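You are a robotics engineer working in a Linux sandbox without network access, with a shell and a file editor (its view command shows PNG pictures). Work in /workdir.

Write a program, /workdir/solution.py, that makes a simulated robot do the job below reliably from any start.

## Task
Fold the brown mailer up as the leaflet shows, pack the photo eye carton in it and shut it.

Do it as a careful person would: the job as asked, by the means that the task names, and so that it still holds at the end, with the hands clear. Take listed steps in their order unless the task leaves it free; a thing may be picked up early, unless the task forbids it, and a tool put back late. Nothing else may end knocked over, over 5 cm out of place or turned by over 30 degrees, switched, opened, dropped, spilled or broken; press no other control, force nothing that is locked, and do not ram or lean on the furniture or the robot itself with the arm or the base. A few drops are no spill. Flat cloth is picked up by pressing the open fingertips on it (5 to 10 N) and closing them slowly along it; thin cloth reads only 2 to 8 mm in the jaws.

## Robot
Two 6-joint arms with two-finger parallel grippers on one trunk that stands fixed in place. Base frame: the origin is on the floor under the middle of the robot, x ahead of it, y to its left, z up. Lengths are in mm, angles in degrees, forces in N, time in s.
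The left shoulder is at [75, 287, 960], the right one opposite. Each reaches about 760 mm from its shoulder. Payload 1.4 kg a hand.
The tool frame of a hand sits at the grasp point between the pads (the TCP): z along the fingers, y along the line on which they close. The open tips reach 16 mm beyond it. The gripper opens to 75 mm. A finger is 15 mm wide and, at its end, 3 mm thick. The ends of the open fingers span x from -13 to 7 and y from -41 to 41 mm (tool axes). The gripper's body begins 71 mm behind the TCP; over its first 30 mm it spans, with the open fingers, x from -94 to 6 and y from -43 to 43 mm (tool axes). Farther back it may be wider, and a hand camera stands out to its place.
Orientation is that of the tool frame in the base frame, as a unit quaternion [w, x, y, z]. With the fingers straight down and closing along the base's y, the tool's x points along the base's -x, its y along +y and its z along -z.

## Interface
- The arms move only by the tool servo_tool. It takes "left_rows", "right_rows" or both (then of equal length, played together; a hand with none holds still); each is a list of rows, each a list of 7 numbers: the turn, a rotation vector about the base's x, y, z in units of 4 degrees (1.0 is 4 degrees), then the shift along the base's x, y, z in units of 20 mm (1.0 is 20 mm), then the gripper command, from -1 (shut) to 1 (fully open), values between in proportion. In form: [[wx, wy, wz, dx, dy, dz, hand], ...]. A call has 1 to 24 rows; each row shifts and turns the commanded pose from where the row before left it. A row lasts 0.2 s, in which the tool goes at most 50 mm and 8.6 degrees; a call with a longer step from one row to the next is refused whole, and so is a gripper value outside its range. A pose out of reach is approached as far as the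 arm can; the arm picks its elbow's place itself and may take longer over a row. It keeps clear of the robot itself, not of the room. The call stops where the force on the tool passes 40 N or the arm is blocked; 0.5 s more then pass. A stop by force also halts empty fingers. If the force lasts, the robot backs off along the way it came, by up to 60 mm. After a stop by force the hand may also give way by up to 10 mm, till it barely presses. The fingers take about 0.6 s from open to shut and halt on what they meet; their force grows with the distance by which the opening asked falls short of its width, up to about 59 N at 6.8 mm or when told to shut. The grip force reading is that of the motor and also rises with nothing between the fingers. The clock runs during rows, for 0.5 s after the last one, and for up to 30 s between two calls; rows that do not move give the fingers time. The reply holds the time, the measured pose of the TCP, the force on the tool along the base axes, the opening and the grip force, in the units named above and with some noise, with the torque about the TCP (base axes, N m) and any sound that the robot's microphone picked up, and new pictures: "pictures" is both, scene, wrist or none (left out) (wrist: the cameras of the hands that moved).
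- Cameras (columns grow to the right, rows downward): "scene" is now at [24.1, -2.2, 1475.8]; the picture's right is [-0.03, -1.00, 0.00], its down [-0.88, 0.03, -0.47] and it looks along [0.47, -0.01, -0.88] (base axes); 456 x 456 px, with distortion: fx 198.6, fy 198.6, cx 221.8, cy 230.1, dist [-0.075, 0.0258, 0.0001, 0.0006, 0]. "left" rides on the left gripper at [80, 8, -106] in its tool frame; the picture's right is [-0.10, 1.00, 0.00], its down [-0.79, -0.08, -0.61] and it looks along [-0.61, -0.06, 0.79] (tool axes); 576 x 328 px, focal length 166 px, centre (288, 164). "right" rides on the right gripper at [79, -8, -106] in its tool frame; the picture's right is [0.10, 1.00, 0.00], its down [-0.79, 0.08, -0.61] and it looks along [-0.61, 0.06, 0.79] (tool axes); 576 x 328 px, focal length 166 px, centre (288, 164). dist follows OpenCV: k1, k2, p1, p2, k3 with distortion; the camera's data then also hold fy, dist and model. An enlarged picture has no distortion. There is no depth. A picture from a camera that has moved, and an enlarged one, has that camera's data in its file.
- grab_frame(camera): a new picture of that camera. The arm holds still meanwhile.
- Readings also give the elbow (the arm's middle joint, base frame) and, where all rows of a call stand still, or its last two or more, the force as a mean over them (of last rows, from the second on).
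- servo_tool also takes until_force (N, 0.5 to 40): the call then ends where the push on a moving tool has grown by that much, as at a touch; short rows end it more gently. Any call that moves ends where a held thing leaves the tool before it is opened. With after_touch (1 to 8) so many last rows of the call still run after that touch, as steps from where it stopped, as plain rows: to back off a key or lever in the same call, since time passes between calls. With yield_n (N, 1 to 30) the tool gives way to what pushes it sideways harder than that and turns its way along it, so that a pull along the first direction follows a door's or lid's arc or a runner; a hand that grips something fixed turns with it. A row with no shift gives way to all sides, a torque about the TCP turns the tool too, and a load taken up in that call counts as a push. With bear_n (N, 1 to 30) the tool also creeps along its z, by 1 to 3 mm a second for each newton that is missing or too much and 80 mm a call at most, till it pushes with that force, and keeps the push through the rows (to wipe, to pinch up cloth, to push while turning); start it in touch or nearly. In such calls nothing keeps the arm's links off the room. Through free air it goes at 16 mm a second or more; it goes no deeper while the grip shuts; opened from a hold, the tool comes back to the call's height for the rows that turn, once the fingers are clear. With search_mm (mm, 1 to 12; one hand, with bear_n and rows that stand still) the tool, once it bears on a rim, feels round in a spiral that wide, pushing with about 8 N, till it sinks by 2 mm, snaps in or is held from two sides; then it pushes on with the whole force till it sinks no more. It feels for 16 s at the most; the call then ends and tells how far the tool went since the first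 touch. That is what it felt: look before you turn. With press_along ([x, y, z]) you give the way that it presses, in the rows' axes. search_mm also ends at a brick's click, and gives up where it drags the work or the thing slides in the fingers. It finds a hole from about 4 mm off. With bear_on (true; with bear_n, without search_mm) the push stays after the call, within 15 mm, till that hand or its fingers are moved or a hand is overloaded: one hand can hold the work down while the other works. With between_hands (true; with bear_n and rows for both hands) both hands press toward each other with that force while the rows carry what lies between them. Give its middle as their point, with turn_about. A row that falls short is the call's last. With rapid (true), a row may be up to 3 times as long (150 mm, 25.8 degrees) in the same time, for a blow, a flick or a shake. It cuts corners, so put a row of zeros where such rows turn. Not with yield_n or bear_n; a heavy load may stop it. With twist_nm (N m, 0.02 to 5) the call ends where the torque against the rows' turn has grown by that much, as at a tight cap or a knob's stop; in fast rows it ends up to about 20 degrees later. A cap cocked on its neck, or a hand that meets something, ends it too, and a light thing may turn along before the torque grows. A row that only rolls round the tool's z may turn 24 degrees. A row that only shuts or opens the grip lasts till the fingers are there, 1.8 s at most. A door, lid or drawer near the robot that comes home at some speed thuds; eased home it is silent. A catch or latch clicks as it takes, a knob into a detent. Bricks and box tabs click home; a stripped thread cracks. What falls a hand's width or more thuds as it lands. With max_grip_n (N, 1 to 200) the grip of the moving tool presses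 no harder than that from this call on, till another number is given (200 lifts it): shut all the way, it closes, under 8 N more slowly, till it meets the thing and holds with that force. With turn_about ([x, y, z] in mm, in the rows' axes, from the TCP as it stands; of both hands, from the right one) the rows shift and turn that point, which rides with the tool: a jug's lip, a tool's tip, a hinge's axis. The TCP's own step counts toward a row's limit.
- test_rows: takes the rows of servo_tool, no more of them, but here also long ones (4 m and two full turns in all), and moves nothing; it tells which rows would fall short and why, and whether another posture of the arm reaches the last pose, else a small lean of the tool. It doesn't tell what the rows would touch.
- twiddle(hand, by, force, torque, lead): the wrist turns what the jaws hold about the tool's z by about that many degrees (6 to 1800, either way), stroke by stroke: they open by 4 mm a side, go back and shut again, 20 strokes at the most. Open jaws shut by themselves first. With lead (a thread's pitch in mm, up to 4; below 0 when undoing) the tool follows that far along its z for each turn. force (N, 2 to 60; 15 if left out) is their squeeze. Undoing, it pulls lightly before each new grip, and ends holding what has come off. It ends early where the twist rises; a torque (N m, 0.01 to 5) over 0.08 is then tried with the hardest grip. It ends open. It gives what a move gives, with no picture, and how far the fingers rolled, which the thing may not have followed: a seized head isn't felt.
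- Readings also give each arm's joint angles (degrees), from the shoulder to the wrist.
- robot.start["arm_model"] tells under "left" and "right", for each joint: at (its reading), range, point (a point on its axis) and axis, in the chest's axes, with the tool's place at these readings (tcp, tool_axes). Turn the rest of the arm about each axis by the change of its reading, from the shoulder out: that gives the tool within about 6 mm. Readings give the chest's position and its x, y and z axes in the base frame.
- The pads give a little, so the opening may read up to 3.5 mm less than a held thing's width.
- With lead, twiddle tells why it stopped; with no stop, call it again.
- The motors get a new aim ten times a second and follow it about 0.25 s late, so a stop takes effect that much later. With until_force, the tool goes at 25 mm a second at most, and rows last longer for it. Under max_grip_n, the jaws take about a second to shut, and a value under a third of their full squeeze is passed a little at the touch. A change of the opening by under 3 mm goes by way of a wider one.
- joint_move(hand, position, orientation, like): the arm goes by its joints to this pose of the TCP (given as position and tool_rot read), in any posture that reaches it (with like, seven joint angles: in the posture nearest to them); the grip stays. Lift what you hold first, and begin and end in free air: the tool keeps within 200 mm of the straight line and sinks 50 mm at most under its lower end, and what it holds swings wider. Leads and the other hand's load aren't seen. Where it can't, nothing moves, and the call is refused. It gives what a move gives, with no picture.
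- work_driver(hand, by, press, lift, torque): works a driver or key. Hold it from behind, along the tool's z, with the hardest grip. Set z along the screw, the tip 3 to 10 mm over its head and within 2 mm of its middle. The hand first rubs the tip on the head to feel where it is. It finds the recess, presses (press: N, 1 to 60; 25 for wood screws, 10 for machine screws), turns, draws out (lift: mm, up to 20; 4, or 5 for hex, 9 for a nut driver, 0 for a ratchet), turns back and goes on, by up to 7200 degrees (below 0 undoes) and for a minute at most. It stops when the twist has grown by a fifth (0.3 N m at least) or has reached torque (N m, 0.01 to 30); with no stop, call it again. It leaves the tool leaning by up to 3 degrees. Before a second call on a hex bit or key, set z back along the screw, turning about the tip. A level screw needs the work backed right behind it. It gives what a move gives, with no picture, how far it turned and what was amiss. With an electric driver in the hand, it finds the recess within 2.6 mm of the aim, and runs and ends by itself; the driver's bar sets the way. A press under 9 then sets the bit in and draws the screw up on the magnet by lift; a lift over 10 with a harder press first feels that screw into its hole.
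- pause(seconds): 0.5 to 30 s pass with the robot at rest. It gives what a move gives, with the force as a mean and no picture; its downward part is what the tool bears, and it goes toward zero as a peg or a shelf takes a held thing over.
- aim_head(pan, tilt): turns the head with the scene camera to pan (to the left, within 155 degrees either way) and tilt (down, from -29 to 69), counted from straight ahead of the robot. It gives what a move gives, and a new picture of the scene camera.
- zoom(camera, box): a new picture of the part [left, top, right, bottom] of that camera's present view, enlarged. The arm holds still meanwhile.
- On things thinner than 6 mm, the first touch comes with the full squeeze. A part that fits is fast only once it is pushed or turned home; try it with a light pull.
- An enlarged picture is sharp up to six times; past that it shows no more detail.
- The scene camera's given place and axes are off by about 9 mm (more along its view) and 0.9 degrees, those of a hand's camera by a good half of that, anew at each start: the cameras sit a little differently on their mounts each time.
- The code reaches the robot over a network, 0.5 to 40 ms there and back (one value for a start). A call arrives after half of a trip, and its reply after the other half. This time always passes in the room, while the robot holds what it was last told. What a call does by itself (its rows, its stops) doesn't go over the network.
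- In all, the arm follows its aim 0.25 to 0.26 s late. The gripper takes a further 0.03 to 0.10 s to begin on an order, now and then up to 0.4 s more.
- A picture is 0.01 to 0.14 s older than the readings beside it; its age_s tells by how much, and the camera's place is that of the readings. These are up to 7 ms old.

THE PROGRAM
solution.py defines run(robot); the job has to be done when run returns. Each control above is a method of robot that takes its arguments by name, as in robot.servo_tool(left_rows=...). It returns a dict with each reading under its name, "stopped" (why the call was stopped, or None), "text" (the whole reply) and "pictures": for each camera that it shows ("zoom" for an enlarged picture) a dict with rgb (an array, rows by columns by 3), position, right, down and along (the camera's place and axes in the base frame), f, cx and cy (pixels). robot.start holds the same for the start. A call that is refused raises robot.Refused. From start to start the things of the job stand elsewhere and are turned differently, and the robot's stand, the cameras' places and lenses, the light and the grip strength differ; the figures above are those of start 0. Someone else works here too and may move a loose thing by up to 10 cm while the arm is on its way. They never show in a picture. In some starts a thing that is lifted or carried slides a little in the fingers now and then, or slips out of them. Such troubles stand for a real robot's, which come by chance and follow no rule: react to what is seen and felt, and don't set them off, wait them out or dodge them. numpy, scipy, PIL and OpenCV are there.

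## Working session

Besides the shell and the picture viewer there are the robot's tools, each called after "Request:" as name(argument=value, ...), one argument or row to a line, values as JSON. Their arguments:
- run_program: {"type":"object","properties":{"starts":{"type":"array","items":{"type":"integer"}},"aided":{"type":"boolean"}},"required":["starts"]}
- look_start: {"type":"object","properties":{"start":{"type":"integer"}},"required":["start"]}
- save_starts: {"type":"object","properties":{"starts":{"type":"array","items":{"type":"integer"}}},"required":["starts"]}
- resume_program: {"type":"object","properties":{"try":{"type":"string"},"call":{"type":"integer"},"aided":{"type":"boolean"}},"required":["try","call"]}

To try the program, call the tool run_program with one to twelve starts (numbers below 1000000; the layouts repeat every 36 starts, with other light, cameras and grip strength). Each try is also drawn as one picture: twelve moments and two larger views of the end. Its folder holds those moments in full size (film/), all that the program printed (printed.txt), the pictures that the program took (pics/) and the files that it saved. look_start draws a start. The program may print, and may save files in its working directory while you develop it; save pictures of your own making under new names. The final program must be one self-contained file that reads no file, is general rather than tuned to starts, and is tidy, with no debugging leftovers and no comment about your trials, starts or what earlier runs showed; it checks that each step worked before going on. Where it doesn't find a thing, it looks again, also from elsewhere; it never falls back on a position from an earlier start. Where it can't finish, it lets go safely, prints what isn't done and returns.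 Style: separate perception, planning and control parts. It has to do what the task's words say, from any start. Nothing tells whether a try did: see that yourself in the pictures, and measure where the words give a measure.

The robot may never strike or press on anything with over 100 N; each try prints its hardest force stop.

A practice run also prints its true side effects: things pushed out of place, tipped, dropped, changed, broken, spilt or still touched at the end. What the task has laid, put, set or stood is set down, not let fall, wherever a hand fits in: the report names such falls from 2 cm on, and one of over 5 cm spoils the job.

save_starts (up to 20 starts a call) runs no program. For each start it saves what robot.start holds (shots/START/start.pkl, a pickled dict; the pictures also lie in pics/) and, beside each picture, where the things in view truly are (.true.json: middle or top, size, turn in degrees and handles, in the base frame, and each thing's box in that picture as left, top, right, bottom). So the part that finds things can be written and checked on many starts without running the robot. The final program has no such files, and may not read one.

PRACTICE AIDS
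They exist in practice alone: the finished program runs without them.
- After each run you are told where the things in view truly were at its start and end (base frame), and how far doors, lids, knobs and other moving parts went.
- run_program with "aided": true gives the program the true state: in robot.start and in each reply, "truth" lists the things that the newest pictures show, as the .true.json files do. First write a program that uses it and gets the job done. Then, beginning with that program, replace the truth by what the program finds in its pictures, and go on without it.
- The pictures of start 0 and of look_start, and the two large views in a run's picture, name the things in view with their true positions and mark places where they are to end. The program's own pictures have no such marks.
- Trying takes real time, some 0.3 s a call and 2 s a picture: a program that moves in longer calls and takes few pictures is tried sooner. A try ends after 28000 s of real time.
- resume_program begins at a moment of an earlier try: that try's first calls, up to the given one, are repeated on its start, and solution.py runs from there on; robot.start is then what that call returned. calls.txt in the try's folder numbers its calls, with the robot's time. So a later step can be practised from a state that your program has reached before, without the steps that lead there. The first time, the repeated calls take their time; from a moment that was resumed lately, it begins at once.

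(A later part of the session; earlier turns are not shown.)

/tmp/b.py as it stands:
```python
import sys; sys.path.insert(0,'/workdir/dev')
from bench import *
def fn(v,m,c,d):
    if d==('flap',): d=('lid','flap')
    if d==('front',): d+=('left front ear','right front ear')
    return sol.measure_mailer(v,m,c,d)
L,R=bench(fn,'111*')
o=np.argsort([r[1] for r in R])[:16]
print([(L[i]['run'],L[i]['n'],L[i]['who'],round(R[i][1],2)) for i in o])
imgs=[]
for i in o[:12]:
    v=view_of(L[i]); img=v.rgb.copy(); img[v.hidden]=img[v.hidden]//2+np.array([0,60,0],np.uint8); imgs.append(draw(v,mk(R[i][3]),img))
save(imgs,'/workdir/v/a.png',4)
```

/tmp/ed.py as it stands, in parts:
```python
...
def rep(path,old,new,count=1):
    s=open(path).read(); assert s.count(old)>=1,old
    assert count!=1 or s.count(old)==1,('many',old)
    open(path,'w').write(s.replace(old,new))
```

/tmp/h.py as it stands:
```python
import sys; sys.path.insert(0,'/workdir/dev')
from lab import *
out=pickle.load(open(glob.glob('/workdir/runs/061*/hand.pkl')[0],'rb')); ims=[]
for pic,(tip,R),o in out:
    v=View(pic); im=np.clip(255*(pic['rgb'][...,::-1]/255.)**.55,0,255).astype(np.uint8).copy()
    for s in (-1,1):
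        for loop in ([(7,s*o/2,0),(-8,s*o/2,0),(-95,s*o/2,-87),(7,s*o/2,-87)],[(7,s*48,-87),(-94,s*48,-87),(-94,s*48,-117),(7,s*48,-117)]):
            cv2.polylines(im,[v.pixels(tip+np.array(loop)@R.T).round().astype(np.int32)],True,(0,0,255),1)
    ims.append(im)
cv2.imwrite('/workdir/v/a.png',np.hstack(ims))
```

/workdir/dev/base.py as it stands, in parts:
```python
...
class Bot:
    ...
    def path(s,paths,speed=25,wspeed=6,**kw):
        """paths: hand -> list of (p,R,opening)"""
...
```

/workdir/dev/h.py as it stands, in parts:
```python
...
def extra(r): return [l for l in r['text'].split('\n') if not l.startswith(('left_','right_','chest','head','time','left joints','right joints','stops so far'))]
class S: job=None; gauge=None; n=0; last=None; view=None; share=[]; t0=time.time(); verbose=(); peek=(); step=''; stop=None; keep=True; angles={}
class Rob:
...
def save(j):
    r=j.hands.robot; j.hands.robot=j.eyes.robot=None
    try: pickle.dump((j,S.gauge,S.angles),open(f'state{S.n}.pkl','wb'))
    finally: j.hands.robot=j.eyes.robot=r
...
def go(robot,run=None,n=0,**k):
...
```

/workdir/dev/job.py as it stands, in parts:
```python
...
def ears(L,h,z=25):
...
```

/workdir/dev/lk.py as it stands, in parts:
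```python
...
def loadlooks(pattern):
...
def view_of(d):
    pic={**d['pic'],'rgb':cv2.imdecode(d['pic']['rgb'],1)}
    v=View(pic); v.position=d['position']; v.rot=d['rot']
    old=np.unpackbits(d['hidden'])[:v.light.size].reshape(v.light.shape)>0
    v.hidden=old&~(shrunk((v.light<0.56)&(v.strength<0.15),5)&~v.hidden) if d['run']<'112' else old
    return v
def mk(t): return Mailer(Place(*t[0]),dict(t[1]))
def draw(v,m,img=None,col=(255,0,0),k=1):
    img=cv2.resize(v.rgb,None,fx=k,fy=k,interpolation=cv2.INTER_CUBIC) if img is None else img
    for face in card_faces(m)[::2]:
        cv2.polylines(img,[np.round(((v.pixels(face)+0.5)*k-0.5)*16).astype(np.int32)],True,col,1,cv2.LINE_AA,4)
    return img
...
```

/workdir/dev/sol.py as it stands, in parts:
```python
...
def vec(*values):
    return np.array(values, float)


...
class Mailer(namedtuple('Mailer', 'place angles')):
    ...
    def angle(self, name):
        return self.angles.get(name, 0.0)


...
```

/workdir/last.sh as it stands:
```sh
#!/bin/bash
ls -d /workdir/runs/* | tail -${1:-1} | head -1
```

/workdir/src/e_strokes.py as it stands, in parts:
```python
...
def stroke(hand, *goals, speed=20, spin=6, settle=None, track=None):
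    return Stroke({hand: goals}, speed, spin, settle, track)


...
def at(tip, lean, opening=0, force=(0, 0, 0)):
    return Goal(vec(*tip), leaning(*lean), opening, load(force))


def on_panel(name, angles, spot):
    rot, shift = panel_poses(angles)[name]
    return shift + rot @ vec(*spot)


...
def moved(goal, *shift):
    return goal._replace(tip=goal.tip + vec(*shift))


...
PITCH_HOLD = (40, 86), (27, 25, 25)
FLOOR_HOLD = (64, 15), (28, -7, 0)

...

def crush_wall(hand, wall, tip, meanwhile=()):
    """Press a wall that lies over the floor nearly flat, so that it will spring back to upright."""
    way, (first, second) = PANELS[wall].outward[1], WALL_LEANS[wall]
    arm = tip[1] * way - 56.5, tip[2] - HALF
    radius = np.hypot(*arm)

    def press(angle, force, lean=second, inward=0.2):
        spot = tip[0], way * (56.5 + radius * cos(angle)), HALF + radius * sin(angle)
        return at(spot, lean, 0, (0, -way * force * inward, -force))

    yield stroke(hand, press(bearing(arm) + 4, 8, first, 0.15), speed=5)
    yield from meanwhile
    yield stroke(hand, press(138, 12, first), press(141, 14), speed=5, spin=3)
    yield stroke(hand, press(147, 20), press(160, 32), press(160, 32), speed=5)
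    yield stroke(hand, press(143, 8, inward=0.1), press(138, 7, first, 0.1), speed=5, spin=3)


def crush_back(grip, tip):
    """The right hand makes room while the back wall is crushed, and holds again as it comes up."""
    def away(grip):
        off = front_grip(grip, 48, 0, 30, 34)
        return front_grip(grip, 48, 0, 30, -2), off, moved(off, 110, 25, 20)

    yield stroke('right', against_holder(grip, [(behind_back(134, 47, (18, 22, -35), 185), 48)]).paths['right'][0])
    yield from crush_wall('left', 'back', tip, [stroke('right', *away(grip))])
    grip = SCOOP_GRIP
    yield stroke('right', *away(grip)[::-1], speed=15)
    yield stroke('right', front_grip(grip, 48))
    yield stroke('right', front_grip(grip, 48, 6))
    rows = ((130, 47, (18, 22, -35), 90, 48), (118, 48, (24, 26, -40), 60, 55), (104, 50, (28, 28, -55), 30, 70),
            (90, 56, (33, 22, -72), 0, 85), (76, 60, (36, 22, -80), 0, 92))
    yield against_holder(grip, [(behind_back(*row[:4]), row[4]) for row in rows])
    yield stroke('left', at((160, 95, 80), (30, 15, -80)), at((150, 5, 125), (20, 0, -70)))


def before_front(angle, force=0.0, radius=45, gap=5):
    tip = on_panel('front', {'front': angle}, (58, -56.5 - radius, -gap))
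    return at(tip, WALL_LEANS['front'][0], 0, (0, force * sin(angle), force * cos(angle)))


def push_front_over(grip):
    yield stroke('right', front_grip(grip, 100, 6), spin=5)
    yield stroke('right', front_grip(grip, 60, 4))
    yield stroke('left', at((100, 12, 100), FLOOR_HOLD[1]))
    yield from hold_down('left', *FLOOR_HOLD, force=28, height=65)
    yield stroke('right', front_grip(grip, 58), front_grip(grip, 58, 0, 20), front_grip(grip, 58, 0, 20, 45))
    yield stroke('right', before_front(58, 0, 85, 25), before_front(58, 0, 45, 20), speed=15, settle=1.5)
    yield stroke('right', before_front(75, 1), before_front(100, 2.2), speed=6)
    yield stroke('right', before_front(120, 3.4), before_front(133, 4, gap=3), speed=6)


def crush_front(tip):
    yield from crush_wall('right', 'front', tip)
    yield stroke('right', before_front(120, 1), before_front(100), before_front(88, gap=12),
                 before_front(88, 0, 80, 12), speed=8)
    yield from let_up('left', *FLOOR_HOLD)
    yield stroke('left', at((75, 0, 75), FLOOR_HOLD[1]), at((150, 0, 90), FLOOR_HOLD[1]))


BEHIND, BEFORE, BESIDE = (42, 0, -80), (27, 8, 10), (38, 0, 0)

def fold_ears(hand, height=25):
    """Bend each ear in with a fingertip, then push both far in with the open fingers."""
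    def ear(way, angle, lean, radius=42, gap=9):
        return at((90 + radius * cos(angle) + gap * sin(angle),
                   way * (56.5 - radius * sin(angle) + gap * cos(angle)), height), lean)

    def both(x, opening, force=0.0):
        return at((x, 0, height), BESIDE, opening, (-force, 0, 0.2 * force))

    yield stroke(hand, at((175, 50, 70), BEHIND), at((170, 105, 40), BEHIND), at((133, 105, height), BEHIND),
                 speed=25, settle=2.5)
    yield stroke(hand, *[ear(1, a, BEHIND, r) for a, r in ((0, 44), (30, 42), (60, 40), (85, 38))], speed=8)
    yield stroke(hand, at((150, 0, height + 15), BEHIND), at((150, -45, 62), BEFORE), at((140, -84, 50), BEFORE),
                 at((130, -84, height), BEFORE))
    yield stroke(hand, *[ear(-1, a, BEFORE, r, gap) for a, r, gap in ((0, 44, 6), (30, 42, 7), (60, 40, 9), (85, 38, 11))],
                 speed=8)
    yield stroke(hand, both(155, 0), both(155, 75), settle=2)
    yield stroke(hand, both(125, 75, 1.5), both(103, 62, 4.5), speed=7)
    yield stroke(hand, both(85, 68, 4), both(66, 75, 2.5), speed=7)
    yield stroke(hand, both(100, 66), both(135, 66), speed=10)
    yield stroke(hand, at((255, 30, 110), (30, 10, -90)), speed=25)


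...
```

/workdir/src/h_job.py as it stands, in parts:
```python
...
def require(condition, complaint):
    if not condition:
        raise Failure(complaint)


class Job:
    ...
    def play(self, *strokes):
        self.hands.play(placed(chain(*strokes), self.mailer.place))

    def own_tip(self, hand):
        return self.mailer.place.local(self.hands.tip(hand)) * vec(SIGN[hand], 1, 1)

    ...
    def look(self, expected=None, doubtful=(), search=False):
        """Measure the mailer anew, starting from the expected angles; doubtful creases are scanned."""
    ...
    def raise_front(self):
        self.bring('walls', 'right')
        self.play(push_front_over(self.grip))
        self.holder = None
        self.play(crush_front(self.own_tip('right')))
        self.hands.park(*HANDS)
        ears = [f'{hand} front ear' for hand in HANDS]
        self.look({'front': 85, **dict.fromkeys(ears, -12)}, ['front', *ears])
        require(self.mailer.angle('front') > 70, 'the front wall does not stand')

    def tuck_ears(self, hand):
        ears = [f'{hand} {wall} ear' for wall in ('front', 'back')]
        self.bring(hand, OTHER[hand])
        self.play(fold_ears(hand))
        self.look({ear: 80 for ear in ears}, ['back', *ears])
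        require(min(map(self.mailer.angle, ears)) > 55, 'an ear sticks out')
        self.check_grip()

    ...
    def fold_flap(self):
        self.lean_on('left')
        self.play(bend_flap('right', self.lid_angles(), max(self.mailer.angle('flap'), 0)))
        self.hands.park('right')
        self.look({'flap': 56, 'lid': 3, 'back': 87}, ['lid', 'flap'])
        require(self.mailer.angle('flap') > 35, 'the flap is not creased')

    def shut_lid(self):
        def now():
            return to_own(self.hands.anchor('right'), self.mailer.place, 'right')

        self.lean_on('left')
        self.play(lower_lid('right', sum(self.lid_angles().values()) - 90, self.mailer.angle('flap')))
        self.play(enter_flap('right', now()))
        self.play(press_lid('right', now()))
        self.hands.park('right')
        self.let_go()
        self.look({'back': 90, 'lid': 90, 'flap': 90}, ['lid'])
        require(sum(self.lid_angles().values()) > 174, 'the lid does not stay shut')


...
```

View /workdir/v/a.png

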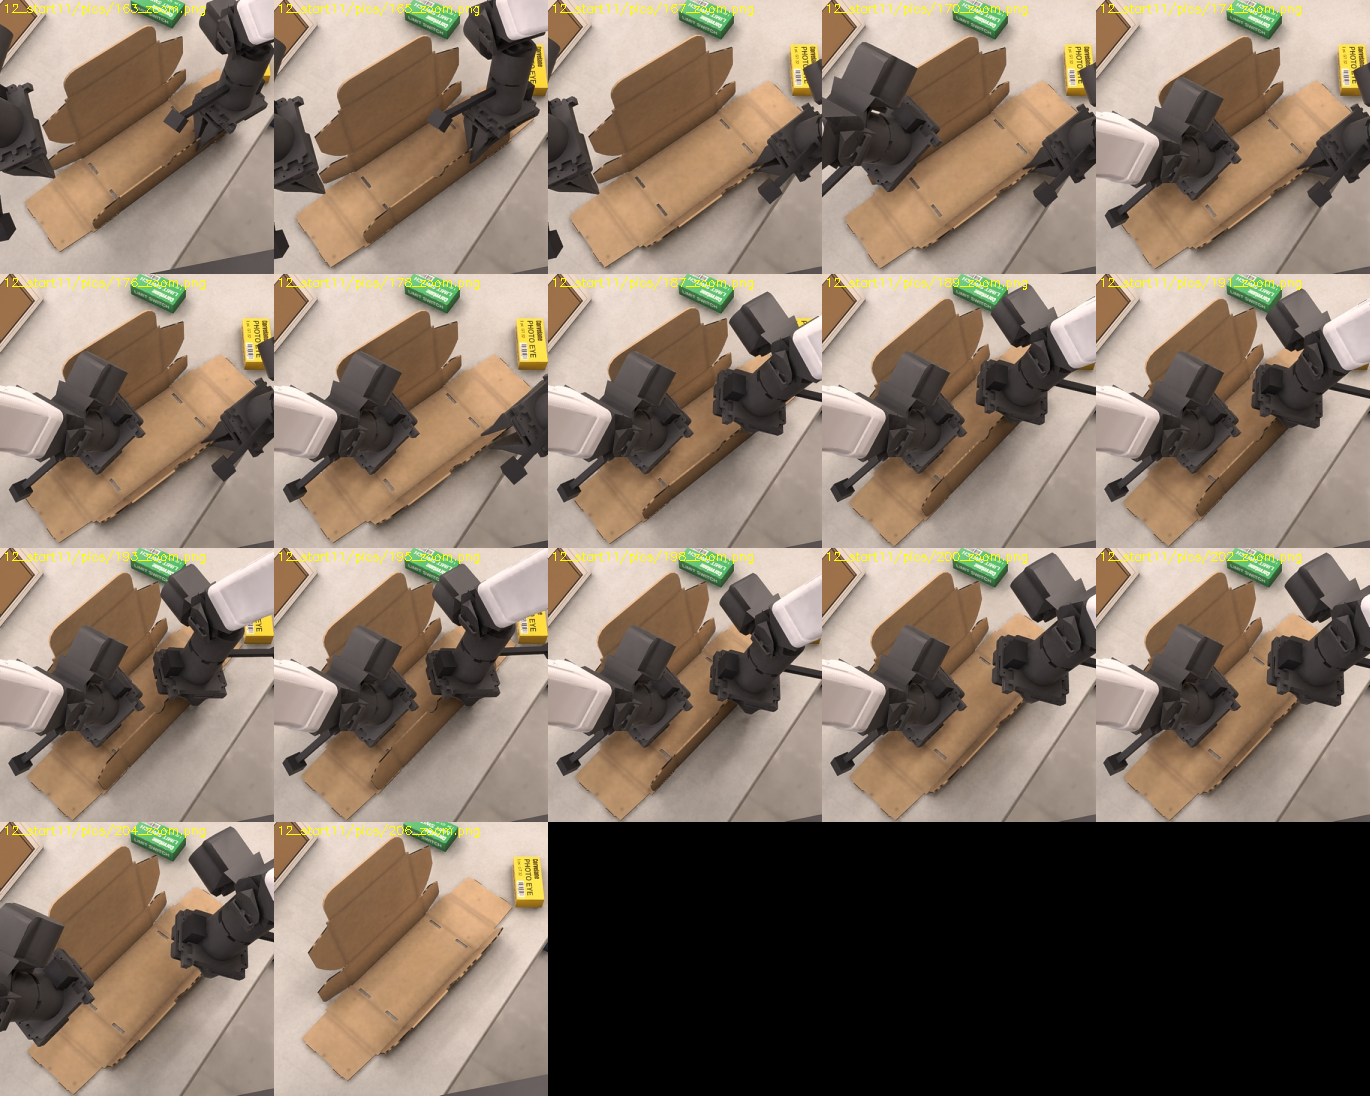

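```bash
cd /workdir; sed -i 's/^class S: job=None;/class S: zoom=None; job=None;/' dev/h.py; grep -h "look raise_front" runs/1[01]*/log.txt | cut -c1-150; sed -n 1,139p src/c_arm.py | sed -n '8,36p;76,139p'; python3 /tmp/b.py | cut -c1-330
```

```text
46:REVISED LAW: unbroken crease stiff (~15Nmm/deg/180mm, breaks at ~12deg/180Nmm), broken crease SOFT k~1.44 (0.008/mm), friction ~3deg, rest~.6*(max-24)+3.5 ; lid crease stays straight when pushing lid. 134->63, 91->32 (gravity). Pitch trick works (run 050), 
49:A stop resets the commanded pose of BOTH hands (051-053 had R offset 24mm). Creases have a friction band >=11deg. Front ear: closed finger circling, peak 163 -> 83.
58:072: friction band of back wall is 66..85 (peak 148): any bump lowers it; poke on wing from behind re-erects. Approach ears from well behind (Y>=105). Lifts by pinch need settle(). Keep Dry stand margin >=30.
#183 look raise_front 0.84 err[0.5 0.5]-0.4 mv[-1. -0.]1 F80/? LF-20/-10 RF-20/?
#163 look raise_front 0.12 0.77 err[0.4 0.4]0.0 mv[ 2. 14.]9 F63/63 LF-20/? RF-20/0
#204 look raise_front 0.86 err[0.3 0.8]-0.2 mv[-1.  2.]0 F73/89 LF-22/? RF-21/-39
#168 look raise_front 0.75 err[-0.   0.9]-0.2 mv[ 2. -2.]1 F75/? LF-20/-6 RF-20/?
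#183 look raise_front 0.77 err[0.1 0.7]0.6 mv[ 1. -1.]1 F75/? LF-20/-7 RF-20/?
#167 look raise_front 0.84 err[0.8 1.1]0.1 mv[-0. -2.]1 F71/? LF-21/-36 RF-23/?
#182 look raise_front 0.85 err[0.3 0.9]0.0 mv[2. 3.]3 F76/? LF-21/-26 RF-21/?
#169 look raise_front 0.73 err[ 0.2 -0.1]-0.1 mv[1. 3.]4 F80/? LF-20/? RF-20/-4
#176 look raise_front 0.87 err[0.3 0.7]-0.0 mv[ 2. 16.]10 F62/62 LF-10/? RF15/0
Sighting = namedtuple('Sighting', 'joints lead mount position rot weight')


class Arm:
    """Kinematics of one arm, and the errors between what its motors read and where it truly is."""
    LOW = vec(-148, -88, 2, -88, 2, -118)
    HIGH = vec(173, 118, 175, 88, 178, 118)
    LINKS = np.array([[20, 0, 0], [0, 0, 264], [-60, 0, 245], [0, 0, 74], [0, 0, 0], [44, 0, 182.3]])
    CENTRES = np.array([[0, 0, 0], [0, 0, 132], [-54, 0, 122], [0, 0, 55], [0, 0, 35], [0, 0, 90]])
    MASSES = vec(0.15, 1.47, 0.98, 0.47, 0.4, 0.8)
    STIFFNESS = vec(80, 80, 80, 10, 10, 10)            # N m per radian
    FRICTION = vec(0.37, 0.47, 0.4, 0.62, 0.65, 0.62)  # lead of the command that starts an unloaded joint
    BINDING = vec(0.086, 0.086, 0.086, 0.38, 0.38, 0.38)  # and its growth for each N m of load
    SAG = vec(0, 0.039, 0.084, 0.254, 0.579, 0)        # degrees per N m of weight
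    PLAY = vec(0.175, 0.071, 0.031, 0.05, 0.104, 0.062)
    # Balls that cover the arm: link, middle in the link's frame, radius.
    BALLS = np.array([
        (1, 0, 0, 130, 45), (1, 0, 0, 200, 45), (2, 0, 0, 0, 60), (2, -55, 0, 40, 52), (2, -60, 0, 100, 42),
        (2, -60, 0, 150, 40), (2, -60, 0, 200, 38), (2, -60, 0, 245, 38), (3, -42, 0, 28, 34), (3, -45, 0, 74, 33),
        (3, -72, 0, 74, 37), (4, 0, 0, -12, 35), (4, 0, 0, 25, 32), (4, 0, 0, 55, 33),
        *[(5, x, y, 95, 26) for x in (-30, 0, 30) for y in (-27, 27)], (5, 12, 0, 130, 32), (5, 36, 0, 160, 16),
        (5, 55, 0, 45, 12), (5, 90, 0, 50, 12), (5, 126, 0, 55, 24)])
    # Unknown at the start: joint offsets, camera shift and turn, shoulder shift and turn.
    USUAL = vec(*[0] * 16, -0.75, 0)
    SPREAD = vec(0.5, 0.5, 0.5, 2.5, 2, 1.5, 4, 4, 4, 0.5, 0.5, 0.5, 16, 14, 8, 0.3, 0.4, 1)

    def __init__(self, hand, shoulder):
        self.sign, self.shoulder = SIGN[hand], np.asarray(shoulder, float)
        self.errors, self.sightings = self.USUAL.copy(), []
    def weight(self, q):
        """The torque of the arm's weight about each joint."""
        points, spins, rots, _ = self.links(q)
        centres = points + np.einsum('kij,kj->ki', rots, self.CENTRES)
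        mass = np.cumsum(self.MASSES[::-1])[::-1, None]
        moment = np.cumsum((self.MASSES[:, None] * centres)[::-1], 0)[::-1] - mass * points
        return (np.cross(moment, -0.00981 * EZ) * spins).sum(1)

    def sag(self, q):
        return self.SAG * self.weight(q)

    def levers(self, q):
        """The tip's shift for a radian of each joint."""
        points, spins, _, tip = self.links(q)
        return np.cross(spins, tip - points)

    def torques(self, q, load):
        """The joint torques in N m at which the tip gives out this force and this moment in N mm."""
        points, spins, _, tip = self.links(q)
        return (np.cross(spins, tip - points) @ load[:3] + spins @ load[3:]) / 1000

    def give(self, q, load):
        """The lead of the command over the joints that makes the tip give out this load."""
        return np.degrees(self.torques(q, load) / self.STIFFNESS)

    def friction(self, q, load=NO_FORCE):
        return self.FRICTION + self.BINDING * np.abs(self.weight(q) - self.torques(q, load))

    def bearable(self, q, load):
        """The load, scaled down till the lead that it takes does not count as a blocked arm."""
        if np.linalg.norm(load[:3]) < 12:
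            return load
        (tip0, rot0), (tip1, rot1) = self.forward(q), self.forward(q + self.give(q, load))
        return load * min(1, 88 / np.linalg.norm(tip1 - tip0), 13 / np.linalg.norm(to_rotvec(rot1 @ rot0.T)))

    def true_pose(self, q, lead, errors=None):
        """Where the tip truly is at these readings; lead is the command less the reading."""
        errors = self.errors if errors is None else errors
        tip, rot = self.forward(q + errors[:6] + self.sag(q) - self.PLAY * np.clip(lead / self.friction(q), -1, 1))
        lean = from_rotvec(errors[15:])
        return self.shoulder + errors[12:15] + lean @ (tip - self.shoulder), lean @ rot

    def readings(self, tip, rot):
        """The readings at which the tip truly has this pose, and their margin to the limits."""
        lean = from_rotvec(self.errors[15:])
        q, margin = self.inverse(self.shoulder + (tip - self.shoulder - self.errors[12:15]) @ lean, lean.T @ rot)
        q = q - self.errors[:6] - self.sag(q)
        return q, min((q - self.LOW).min(), (self.HIGH - q).min(), margin + 3)

    def camera_pose(self, q, lead, mount, errors=None):
        errors = self.errors if errors is None else errors
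        tip, rot = self.true_pose(q, lead, errors)
        return tip + rot @ (mount[0] + errors[6:9]), rot @ from_rotvec(errors[9:12]) @ mount[1]

    def learn(self, sightings):
        """Fit the errors to measured poses of the hand's camera."""
        def misfit(errors):
            rows = [(errors - self.USUAL) / self.SPREAD]
            for seen in sightings:
                position, rot = self.camera_pose(seen.joints, seen.lead, seen.mount, errors)
                rows.append(seen.weight @ np.r_[position - seen.position, to_rotvec(rot @ seen.rot.T)])
            return np.concatenate(rows)

        self.errors = least_squares(misfit, self.errors, x_scale=self.SPREAD, max_nfev=4).x
232 looks; share [-0.1  0.6  0.9] time 0.46
pos        n232 p50 1.2 p90 2.2 max: 15@111s9#460shut_lid(0.73) 4@111s6#128bring(0.64) 3@111s13#110pinch_fro(0.64) 3@111s5#114bring(0.83)
yaw        n232 p50 0.2 p90 0.5 max: 1@111s6#128bring(0.64) 1@111s13#110pinch_fro(0.64) 1@111s2#392fold_wing(0.86) 1@111s2#328lean_on(0.95)
front      n180 p50 0.4 p90 3.3 max: 27@111s6#485shut_lid(0.67) -16@111s11#205pinch_fro(0.86) 6@111s6#548shut_lid(0.74) 6@111s6#250lock_side(0.73)
back       n35 p50 0.5 p90 1.3 max: 2@111s6#212tuck_ears(0.92) 2@111s2#216tuck_ears(0.79) 1@111s9#196tuck_ears(0.89) 1@111s13#197tuck_ears(0.86)
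tilt       n138 p50 0.4 p90 1.0 max: 2@111s6#283lock_side(0.82) 2@111s9#258lock_side(0.60) 2@111s5#289lock_side(0.81) 2@111s2#275lock_side(0.79)
back ear   n12 p50 0.5 p90 1.3 max: -2@111s13#144raise_bac(0.85) -1@111s6#157raise_bac(0.91) -1@111s5#143raise_bac(0.90) -1@111s2#159raise_bac(0.87)
front ear  n32 p50 0.6 p90 4.6 max: -10@111s6#212tuck_ears(0.92) 6@111s9#196tuck_ears(0.89) -5@111s5#315lock_side(0.94) -5@111s5#193tuck_ears(0.91)
outer      n7 p50 0.2 p90 0.6 max: -1@111s13#219lock_side(0.80) -1@111s5#253lock_side(0.90) -0@111s9#225lock_side(0.79) -0@111s2#236lock_side(0.69)
wing       n10 p50 1.1 p90 2.8 max: -4@111s6#406fold_wing(0.95) 3@111s9#378fold_wing(0.85) 2@111s6#372fold_wing(0.72) 1@111s13#342fold_wing(0.83)
flap       n8 p50 2.4 p90 39.1 max: 39@111s6#485shut_lid(0.67) 39@111s6#548shut_lid(0.74) -23@111s13#389fold_flap(0.85) 3@111s13#448shut_lid(0.74)
[('111_start9', 50, 'calibrate', np.float64(-0.13)), ('111_start9', 28, 'calibrate', np.float64(-0.12)), ('111_start9', 60, 'pinch_front', np.float64(-0.09)), ('111_start9', 62, 'slide_to_edge', np.float64(0.07)), ('111_start2', 142, 'crease_walls', np.float64(0.37)), ('111_start2', 80, 'slide_to_edge', np.float64(0.43)), ('111_
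```

```bash
cd /workdir; cat src/f_places.py | sed -n '1,150p'; cat dev/tgap.py
```

```text
# ----------------------------------------------------------------------- planning: the places

STAND = 150.0    # no part of a low arm may come nearer to the robot's stand
AMPLE = 2.0      # margins count in units of what is needed; more than this is no better
OVERHANG = 25
DRAG_SPOTS = [(x * s, y) for s in (1, -1) for x, y in ((60, -25), (60, 25), (120, 30), (120, -30), (178, 0), (55, 135), (55, 190))]
PARK = {'left': Goal(vec(230, 480, 930), axes(-EZ, -EX), 0, NO_FORCE),
        'right': Goal(vec(250, -450, 930), axes(-EZ, -EX), 0, NO_FORCE)}
WALLS_UP = {'back': 88, 'front': 90}
Stage = namedtuple('Stage', 'angles rests strokes')


def side_angles(hand, locked=True):
    """The creases of a side when it is locked, or when it has been rolled in and has sprung open."""
    return {f'{hand} {name}': 90 if locked else angle
            for name, angle in (('front ear', 81), ('back ear', 81), ('outer', 50), ('top', 43), ('inner', 62))}


def stages():
    """For each part of the work: the mailer's shape, the points that must lie on the table, the strokes."""
    def side(hand):
        holder, grip = OTHER[hand], HOLD_GRIP[OTHER[hand]]
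        strokes = chain([stroke(holder, front_grip(grip, 90, 8))], fold_ears(hand), roll_box(holder, grip),
                        raise_side(hand), stand_lid_up(hand), bend_side_in(hand), roll_side_in(hand),
                        squeeze_side(hand, 12), rub_side_down(hand, 18), leave_side(hand))
        if hand == 'left':
            strokes = chain(strokes, leave_front(holder, grip), take_front(hand, HOLD_GRIP[hand], 90))
        return Stage({**WALLS_UP, **(side_angles('left') if hand == 'right' else {})},
                     [(SIGN[holder] * (grip.x + 12), -66, 0)] + [(SIGN[hand] * x, -50, 0) for x in (110, 160)], strokes)

    floor = [(x, y, 0) for x in (-102, 102) for y in (-65, 65)]
    grip, lid, across = SCOOP_GRIP, {'back': 87, 'lid': 0}, on_lid(60, 74, 20, 50, 0)
    walls = chain(pitch_floor(grip), push_back_over(grip, 30), crush_back(grip, vec(68, 27, 38)), push_front_over(grip),
                  crush_front(vec(58, -27, 37)), take_front('right', HOLD_GRIP['right'], 86))
    shutting = chain(leave_front('left', HOLD_GRIP['left']), hold_wall('right'), bend_wing('left', lid),
                     crush_wing('left', lid), hold_wall('left'), bend_wing('right', lid), crush_wing('right', lid),
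                     bend_flap('right', lid), lower_lid('right', 0, 53), enter_flap('right', across),
                     press_lid('right', on_lid(71, 74, 31, 50, 0)))
    return {'scoop': Stage({}, [], scoop_front()), 'walls': Stage({}, floor, walls), 'left': side('left'),
            'right': side('right'),
            'lid': Stage({**WALLS_UP, **side_angles('left'), **side_angles('right')},
                         [(x, -56, 0) for x in (-93, 93)], shutting)}


def moments(strokes):
    """Each goal of the strokes as (hand, goal, the other hand's goal at that time)."""
    now = {}
    for item in strokes:
        now.update({hand: goals[-1] for hand, goals in item.paths.items()})
        for hand, goals in item.paths.items():
            yield from ((hand, goal, now.get(OTHER[hand]) if goal is goals[-1] else None) for goal in goals)


def best_option(options, checks, margin):
    """Of rows (most margin, cost, option), the one whose least margin less its cost is the greatest."""
    best, choice, checks = -np.inf, None, list(checks)
    for most, cost, option in sorted(options, key=lambda row: row[1] - row[0]):
        if most - cost <= best:
            break
        for index, check in enumerate(checks):
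            most = min(most, margin(option, check))
            if most - cost <= best + 0.03:
                checks.insert(0, checks.pop(index))
                break
        else:
            best, choice = most - cost, (option, most)
    if choice is None:
        raise Failure('there is no room on the table')
    return choice


class Planner:
    """Chooses where and how to work, so that the arms reach and nothing else is touched."""

    def __init__(self, arms, edge, leaflet, others):
        self.arms, self.edge, self.leaflet, self.others = arms, edge, leaflet, others
        self.stages = {name: stage._replace(strokes=list(stage.strokes)) for name, stage in stages().items()}

    def room(self, points, cartons=()):
        """How far these points are from the leaflet, the other things and these cartons."""
        gaps = [sin(36) * (points[..., 2] - TABLE) - cos(36) * self.leaflet.beyond(points)]
        return np.min(gaps + [carton.gap(points) for carton in (*self.others, *cartons)], 0)

    def balls(self, hand, goal):
        """The balls of an arm at a goal, and its margin to its joints' limits and to the stand."""
        arm = self.arms[hand]
        q, limit = arm.readings(goal.tip, goal.rot)
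        centres, radii = arm.spheres(q + arm.errors[:6])
        lead = q + arm.give(q, arm.bearable(q, goal.force)) if goal.force.any() else q
        aimed = arm.spheres(lead)[0] if goal.force.any() else centres - arm.errors[12:15]
        stand = (np.maximum(aimed[:, 0] - STAND, aimed[:, 2] - 910) - radii).min()
        limit = min(limit, (lead - Arm.LOW).min(), (Arm.HIGH - lead).min())
        return centres + arm.errors[12:15], radii, min(limit / 12, stand / 20)

    def margin(self, hand, goal, other=None, cartons=()):
        centres, radii, margin = self.balls(hand, goal)
        margin = min(margin, (self.room(centres, cartons) - radii).min() / 15 + 0.5)
        if other is not None:
            others, sizes, _ = self.balls(OTHER[hand], other)
            gap = (np.linalg.norm(centres[:, None] - others, axis=2) - radii[:, None] - sizes).min()
            margin = min(margin, (gap + 30) / 15)
        return margin

    def place_for(self, name, near, cartons):
        """The best place of the mailer for a stage, and its margin."""
        stage, normal, options = self.stages[name], self.edge.normal, []
        outline = card_points(stage.angles, RIM[RIM[:, 5] < 0][::3])
        for yaw in bearing(normal) - 90 + np.arange(-56, 17, 6):
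            rot = turn(EZ, yaw)
            if stage.rests:
                depths = -(stage.rests @ rot.T @ normal).min() + np.arange(0, 170, 18)
            else:
                depths = [-OVERHANG - rot @ vec(SCOOP_GRIP.x, -109.3, 0) @ normal]
            for depth, x in product(depths, np.arange(290, 480, 12)):
                place = Place(x, (self.edge.offset + depth - x * normal[0]) / normal[1], yaw)
                room = self.room(place.world(outline), cartons).min()
                cost = np.linalg.norm((place.values() - near.values()) * vec(1, 1, 2)) / 600
                options.append((min(room / 14, AMPLE), cost, place))

        def margin(place, check):
            hand, goal, other = check
            return self.margin(hand, to_world(goal, place, hand), other and to_world(other, place, OTHER[hand]), cartons)

        return best_option(options, moments(stage.strokes), margin)

    def places(self, start, cartons):
        """A place for each stage, and the least margin of all."""
        places, least = {}, AMPLE
        for name in self.stages:
            start, margin = self.place_for(name, start, cartons)
            places[name], least = start, min(least, margin)
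        return places, least

    def route(self, outline, start, end, cartons=(), hand=None, hold=None):
        """Places by which a thing with this outline slides from start to end without meeting the others."""
        def way(via):
            corners = [start, Place(*via, start.yaw), Place(*via, end.yaw), end] if via else [start, end]
            return [start] + [between(a, b, s) for a, b in zip(corners, corners[1:]) for s in np.arange(1, 7) / 6]

        def merit(via):
            places = way(via)
            room = [self.room(place.world(outline), cartons).min() for place in places]
            steps = np.diff([place.origin for place in places], axis=0)
            reach = min(self.margin(hand, to_world(hold, place, hand)) for place in places[::6]) if hand else AMPLE
            return (min(*room, 15, 30 * reach) + 0.1 * np.minimum(room, 15).mean()
                    - 0.02 * np.linalg.norm(steps, axis=1).sum() - bool(via))

        vias = [between(start, end, 0.5).origin + vec(x, y, 0) for x, y in product(range(-90, 91, 30), repeat=2)]
"""least gaps between the two arms along all strokes, as the job plays them"""
import sys,pickle; sys.path.insert(0,'/workdir/dev')
from sol import *
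np.set_printoptions(precision=0,suppress=True,linewidth=200)
arms={h:Arm(h,(60,-300*SIGN[h],960)) for h in HANDS}
for a in arms.values(): a.errors=a.errors*0
P=Planner(arms,None,None,[])
g=SCOOP_GRIP; lid={'back':87,'lid':0}; across=on_lid(60,74,20,50,0)
def park(h): yield Stroke({h:['park']},0,0,0,0)
def side(hand):
    ho,gr=OTHER[hand],HOLD_GRIP[OTHER[hand]]
    return [('take',take_front(ho,gr,86)),('ears',fold_ears(hand)),('roll',roll_box(ho,gr)),('raise',raise_side(hand)),('lidup',stand_lid_up(hand)),('rollin',chain(bend_side_in(hand),roll_side_in(hand))),('squeeze',squeeze_side(hand,22)),('rub',rub_side_down(hand,18)),('leave',leave_side(hand)),('park',park(hand))]
SEQ={'walls':([('scoop',scoop_front),('pitch',lambda:pitch_floor(g)),('over',lambda:push_back_over(g,32)),('crushb',lambda:crush_back(g,vec(68,27,38))),('front',lambda:push_front_over(g)),('crushf',lambda:crush_front(vec(58,-27,37))),('park',lambda:chain(park('left'),park('right')))],[(386,8,-54),(338,-38,-60),(410,70,-52),(362,51,-40)]),
 'left':('left',[(386,-97,-78),(458,27,-58)]),'right':('right',[(386,168,-96),(350,105,-102)]),
 'lid':([('hold',lambda:hold_wall('right')),('wing',lambda:chain(bend_wing('left',lid),crush_wing('left',lid),park('left'),leave_wall('right'),park('right'))),('hold',lambda:hold_wall('left')),('wing',lambda:chain(bend_wing('right',lid),crush_wing('right',lid),park('right'))),('flap',lambda:chain(bend_flap('right',lid),park('right'))),('lid',lambda:chain(lower_lid('right',0,53),enter_flap('right',across),press_lid('right',on_lid(71,74,31,50,0))))],[(386,50,-89),(362,154,-88)])}
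for name,(seq,places) in SEQ.items():
    rows={}
    for pl in places:
        pl=Place(*pl); now=dict(PARK)
        for tag,st in (side(seq) if isinstance(seq,str) else [(t,f()) for t,f in seq]):
            for k,it in enumerate(st):
                for i in range(max(map(len,it.paths.values()))):
                    end={h:p[min(i,len(p)-1)] for h,p in it.paths.items()}
                    end={h:PARK[h] if isinstance(x,str) else to_world(x,pl,h) for h,x in end.items()}
                    for s in np.arange(1,9)/8:
                        B={h:P.balls(h,(partway(now[h],end[h],s) if h in end else now[h])._replace(force=NO_FORCE)) for h in HANDS}
                        G=cdist(B['left'][0],B['right'][0])-B['left'][1][:,None]-B['right'][1]
                        key=(tag,k)
                        if G.min()<rows.get(key,(float(sys.argv[1]),))[0]: rows[key]=(G.min(),i,s,*map(int,np.unravel_index(G.argmin(),G.shape)),int(pl.yaw))
                    now.update(end)
    print(name,' | '.join(f'{k[0]}{k[1]}.{v[1]}@{v[2]:.1f} {v[0]:.0f} b{v[3]}-{v[4]} y{v[5]}' for k,v in rows.items()))
```

```bash
cd /workdir; python3 - <<'E'
import sys; sys.path.insert(0,'/workdir/dev')
from ed import *
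p='/workdir/src/e_strokes.py'
rep(p,"FLOOR_HOLD = (64, 15), (28, -7, 0)","FLOOR_HOLD = (38, 15), (28, -7, 0)")
rep(p,"def crush_wall(hand, wall, tip, meanwhile=()):","def crush_wall(hand, wall, tip, presses, meanwhile=()):")
rep(p,"""    yield stroke(hand, press(138, 12, first), press(141, 14), speed=5, spin=3)
    yield stroke(hand, press(147, 20), press(160, 32), press(160, 32), speed=5)
""","""    yield stroke(hand, press(138, 12, first), press(141, 14), speed=5, spin=3)
    yield stroke(hand, *[press(*row) for row in presses], speed=5)
""")
rep(p,"crush_wall('left', 'back', tip, [","crush_wall('left', 'back', tip, [(147, 20), (160, 32), (160, 32)], [")
rep(p,"crush_wall('right', 'front', tip)","crush_wall('right', 'front', tip, [(146, 18)])")
rep(p,"def before_front(angle, force=0.0, radius=45, gap=5):\n    tip = on_panel('front', {'front': angle}, (58,","def before_front(angle, force=0.0, radius=46, gap=5):\n    tip = on_panel('front', {'front': angle}, (80,")
rep(p,"*FLOOR_HOLD, force=28, height=65","*FLOOR_HOLD, force=30, height=65")
rep(p,"at((75, 0, 75), FLOOR_HOLD[1])","at((60, 0, 75), FLOOR_HOLD[1])")
rep(p,"def fold_ears(hand, height=25):","def fold_ears(hand, front_ear=-10, height=25):")
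rep(p,"""    yield stroke(hand, at((150, 0, height + 15), BEHIND), at((150, -45, 62), BEFORE), at((140, -84, 50), BEFORE),
                 at((130, -84, height), BEFORE))
    yield stroke(hand, *[ear(-1, a, BEFORE, r, gap) for a, r, gap in ((0, 44, 6), (30, 42, 7), (60, 40, 9), (85, 38, 11))],
                 speed=8)
""","""    start = min(front_ear, -5) - 18
    first = ear(-1, start, BEFORE, 48, 11)
    yield stroke(hand, at((150, 0, height + 15), BEHIND), at((150, -45, 64), BEFORE), moved(first, 8, 0, 36), first)
    sweep = (start / 2, 45, 7), (0, 44, 6), (30, 42, 7), (60, 40, 9), (85, 38, 11)
    yield stroke(hand, *[ear(-1, a, BEFORE, r, gap) for a, r, gap in sweep], speed=8)
""")
rep('/workdir/src/f_places.py',"crush_front(vec(58, -27, 37))","crush_front(vec(80, -27, 37))")
rep('/workdir/dev/tgap.py',"crush_front(vec(58,-27,37))","crush_front(vec(80,-27,37))")
p='/workdir/src/h_job.py'
rep(p,"['lid', 'flap'])","['lid'])")
rep(p,"self.play(fold_ears(hand))","self.play(fold_ears(hand, self.mailer.angle(ears[0])))")
rep(p,"""        self.holder = None
        self.play(crush_front(self.own_tip('right')))
""","""        self.holder = None
        self.look({'front': 130})
        self.play(crush_front(self.own_tip('right')))
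""")
rep(p,"require(self.mailer.angle('front') > 70,","require(self.mailer.angle('front') > 69,")
E
python3 build.py; python3 dev/tgap.py 12 | head -1; cat > /tmp/a.py <<'E'
import sys; sys.path.insert(0,'/workdir/dev')
from lk import *
L=[d for d in loadlooks('111_start9') if d['n'] in(28,62)]+[d for d in loadlooks('111_start2') if d['n'] in(80,)]
imgs=[]
for d in L:
    v=view_of(d); imgs+=[draw(v,mk(d['est'])), np.dstack([v.brown*255,v.hidden*255,v.yellow*255]).astype(np.uint8)]
save(imgs[::2]+imgs[1::2],'/workdir/v/b.png',3)
E
python3 /tmp/a.py
cat > solution.py <<'E'
import sys; sys.path.insert(0,'/workdir/dev')
from h import *
def run(robot):
    go(robot,'111_start11',136,tries=1,only=('F','B','LF','RF'),verbose=('raise_front',))
E
```

```text
2232 lines
walls front9.1@1.0 9 b14-15 y-60 | crushf0.0@1.0 8 b14-15 y-60 | crushf1.1@1.0 5 b14-15 y-60 | crushf2.0@1.0 3 b14-15 y-60 | crushf3.0@0.1 3 b14-15 y-60 | crushf4.0@0.1 7 b14-15 y-60
```

View /workdir/v/b.png

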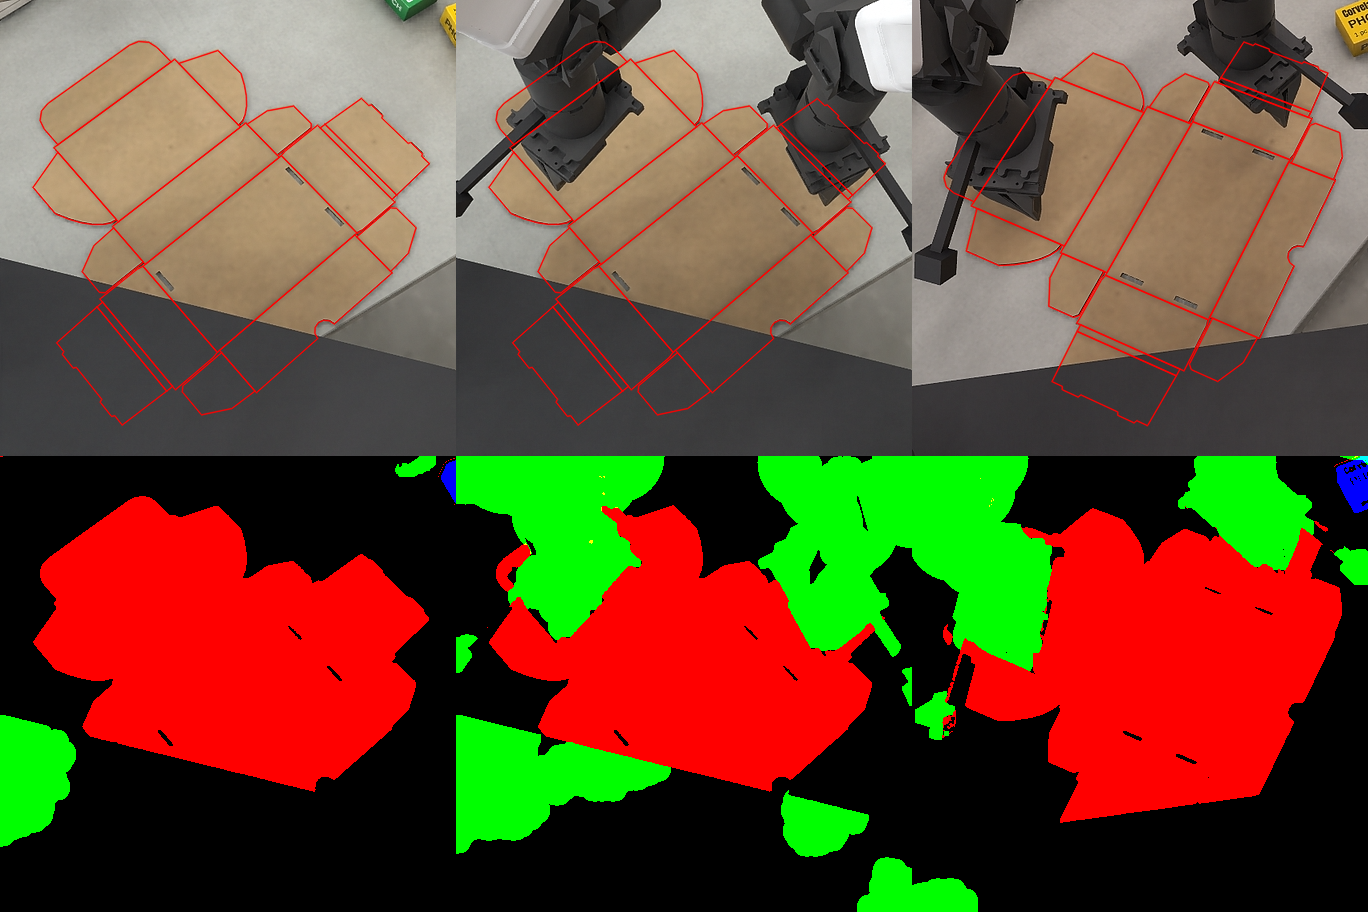

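Request:
resume_program(
  try="runs/111_start11",
  call=136,
  aided=true,
)

```text
start 11: the program ran to its end; ended at 380 s after 76 calls; force stops 1, the hardest at 40 N; side effects: none; picture: runs/113_start11/film.png
truly, at the start (base frame, mm): brown mailer middle [360.0, -55.0, 731.0], turned -55.0 degrees; photo eye carton middle [531.0, -270.0, 743.0], turned 168.0 degrees; brown mailer inside top [363.0, -53.0, 733.0], turned -55.0 degrees; brown mailer left wall top middle [273.0, 67.0, 731.0], turned to 0.0 degrees (shut 90.0, open 0.0); brown mailer left outer wall middle [290.0, 43.0, 731.0], turned to -0.0 degrees (shut 90.0, open 0.0); brown mailer left inner wall middle [256.0, 91.0, 731.0], turned to 0.0 degrees (shut 90.0, open 0.0); brown mailer left front ear middle [227.0, -8.0, 731.0], turned to -0.0 degrees (shut 90.0, open 0.0); brown mailer left back ear middle [360.0, 86.0, 731.0], turned to 0.0 degrees (shut 90.0, open 0.0); brown mailer right front ear middle [359.0, -196.0, 731.0], turned to -0.0 degrees (shut 90.0, open 0.0); brown mailer front wall middle [292.0, -103.0, 731.0], turned to 0.0 degrees (shut 90.0, open 0.0); brown mailer back wall middle [428.0, -7.0, 731.0], turned to -0.0 degrees (shut 90.0, open 0.0); brown mailer left lid wing middle [437.0, 123.0, 731.0], turned to 0.0 degrees (shut 90.0, open 0.0); brown mailer right outer wall middle [429.0, -153.0, 731.0], turned to -0.0 degrees (shut 90.0, open 0.0); brown mailer right wall top middle [446.0, -177.0, 731.0], turned to 0.0 degrees (shut 90.0, open 0.0); brown mailer right inner wall middle [463.0, -201.0, 731.0], turned to 0.0 degrees (shut 90.0, open 0.0); brown mailer lid middle [494.0, 40.0, 731.0], turned to -0.0 degrees (shut 90.0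, open 0.0)
truly, at the end (base frame, mm): brown mailer middle [365.0, -91.0, 731.0], turned -79.0 degrees; photo eye carton middle [531.0, -270.0, 743.0], turned 168.0 degrees; brown mailer inside top [369.0, -90.0, 733.0], turned -79.0 degrees; brown mailer right front ear middle [324.0, -215.0, 756.0], turned to -8.2 degrees (shut 90.0, open 0.0); brown mailer right inner wall middle [399.0, -267.0, 733.0], turned to 0.1 degrees (shut 90.0, open 0.0); brown mailer right wall top middle [393.0, -238.0, 732.0], turned to 0.2 degrees (shut 90.0, open 0.0); brown mailer right outer wall middle [388.0, -209.0, 732.0], turned to 0.7 degrees (shut 90.0, open 0.0); brown mailer right lid wing middle [451.0, -178.0, 840.0], turned to 1.2 degrees (shut 90.0, open 0.0); brown mailer right back ear middle [450.0, -191.0, 756.0], turned to -12.6 degrees (shut 90.0, open 0.0); brown mailer front wall middle [306.0, -102.0, 757.0], turned to 82.2 degrees (shut 90.0, open 0.0); brown mailer tuck flap middle [440.0, -77.0, 916.0], turned to -0.0 degrees (shut 90.0, open 0.0); brown mailer lid middle [432.0, -78.0, 839.0], turned to -0.5 degrees (shut 90.0, open 0.0); leaflet middle [609.0, 299.0, 863.0], turned -38.0 degrees; brown mailer back wall middle [423.0, -80.0, 758.0], turned to 84.2 degrees (shut 90.0, open 0.0)
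truly, parts that move: brown mailer left wall top turns from 90 (shut) to 0 (open) degrees: 0 at the start, 0 to 99.1 on the way, 53.8 at the end; brown mailer left outer wall turns from 90 (shut) to 0 (open) degrees: -0 at the start, -0 to 90.5 on the way, 51.3 at the end; brown mailer left inner wall turns from 90 (shut) to 0 (open) degrees: 0 at the start, 0 to 111.3 on the way, 63.8 at the end; brown mailer left front ear turns from 90 (shut) to 0 (open) degrees: -0 at the start, -20.4 to 155.7 on the way, 80.7 at the end; brown mailer left back ear turns from 90 (shut) to 0 (open) degrees: 0 at the start, -12.8 to 152.5 on the way, 82 at the end; brown mailer right front ear turns from 90 (shut) to 0 (open) degrees: -0 at the start, -20.4 to -0 on the way, -8.2 at the end; brown mailer front wall turns from 90 (shut) to 0 (open) degrees: 0 at the start, 0 to 144.5 on the way, 82.2 at the end; brown mailer back wall turns from 90 (shut) to 0 (open) degrees: -0 at the start, -0 to 86.2 on the way, 84.2 at the end
```

```bash
cd /workdir; cut -c1-170 $(./last.sh)/log.txt
```

```text
== #136 raise_front t0
 #137 r [ 61.2 -52.1  23.8] e [1.  0.5 0.4] 1d o2.2 g57 
 #138 r [ 60.2 -67.4  21.4] e [0.1 0.2 0.6] 1d o2.2 g56 
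 #139 l [102.1  10.4  99.6] e [ 2.1 -1.6 -0.4] 2d o0.0 g44 
 #142 l [39.1 15.4 13.2] e [ 1.1  0.4 -0.8] 0d o0.0 g44 
 #143 l [38.2 13.8  7.2] e [ 0.2 -1.2  5.2] 0d o0.0 g44 
 #144 l [39.6 12.4  5.3] e [ 1.6 -2.6  3.3] 0d o0.0 g44 
 #145 r [ 60.7 -88.1  59.6] e [0.5 4.1 1.1] 1d o20.0 g0 
 #150 r [ 79.9 -96.7  29.5] e [-0.1  0.7  0.4] 0d o0.1 g44 
 #151 r [ 79.8 -60.   42.6] e [-0.2 -6.6 -5. ] 1d o0.1 g44 
 #152 r [ 79.6 -31.6  34.2] e [-0.4 -4.3 -3. ] 1d o0.1 g44 
#153 look raise_front 0.93 err[0.6 0.9]-0.1 mv[-0. -1.]1 F127/130
 #154 r [ 79.5 -31.3  30.2] e [ 0.9 -0.8 -2.2] 0d o0.1 g44 
 #155 r [ 78.5 -29.9  23.9] e [-0.1 -4.8 -3. ] 2d o0.1 g44 
 #156 r [ 78.7 -29.   22.8] e [ 0.2 -6.  -1.3] 2d o0.1 g44 
 #157 r [ 78.8 -32.   23.5] e [ 0.2 -5.6 -5.1] 2d o0.1 g44 
 #158 r [ 80.4 -71.1  80.2] e [ 0.4  0.2 -0.8] 1d o0.1 g44 
 #159 l [42.2 16.3 11. ] e [ 4.2  1.3 -1. ] 0d o0.0 g44 
 #160 l [152.4  -0.6  89.9] e [ 2.4 -0.6 -0.1] 1d o0.0 g44 
#162 look raise_front 0.99 err[0.4 0.9]-0.2 mv[-0. -1.]0 F78/81 LF-7/? RF-7/-8
== #162 tuck_ears_l t36
#163 look pinch_front 0.98 err[0.5 0.9]-0.2 mv[-0. -1.]0 
#172 look pinch_front 0.94 err[0.4 1.1]-0.4 mv[0. 2.]0 F86/89
#176 look bring 0.95 err[-0.1  1.2]-0.0 mv[ 2. -1.]-0 F87/90
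#189 look tuck_ears 0.97 err[-0.1  1.3]-0.1 mv[ 0. -1.]-0 B73/72 LF80/80 LB78/?
== #189 lock_side_l t87
#192 look lock_side 0.96 err[-0.2  1. ]-0.1 mv[ 1. -1.]-2 Lo18/?
   #208 ! stopped in row 7 (left hand): the force on the tool passed its limit at 40 N (the readings
Trouble in the step "lock the side wall on the left": the arm was stopped: stopped in row 7 (left hand): the force on the tool passed its limit at 40 N (the readings are 
GAVE UP lock the side wall on the left Li=64 Ro=1 Rt=0 Ri=0 F=82 RF=-8 Lo=51 Lt=54 B=84 lid=-0 Lw=1 LF=81 LB=82 RB=-13 flap=-0 Rw=1
calls 212 real 148s cpu 7s sim 380s
```

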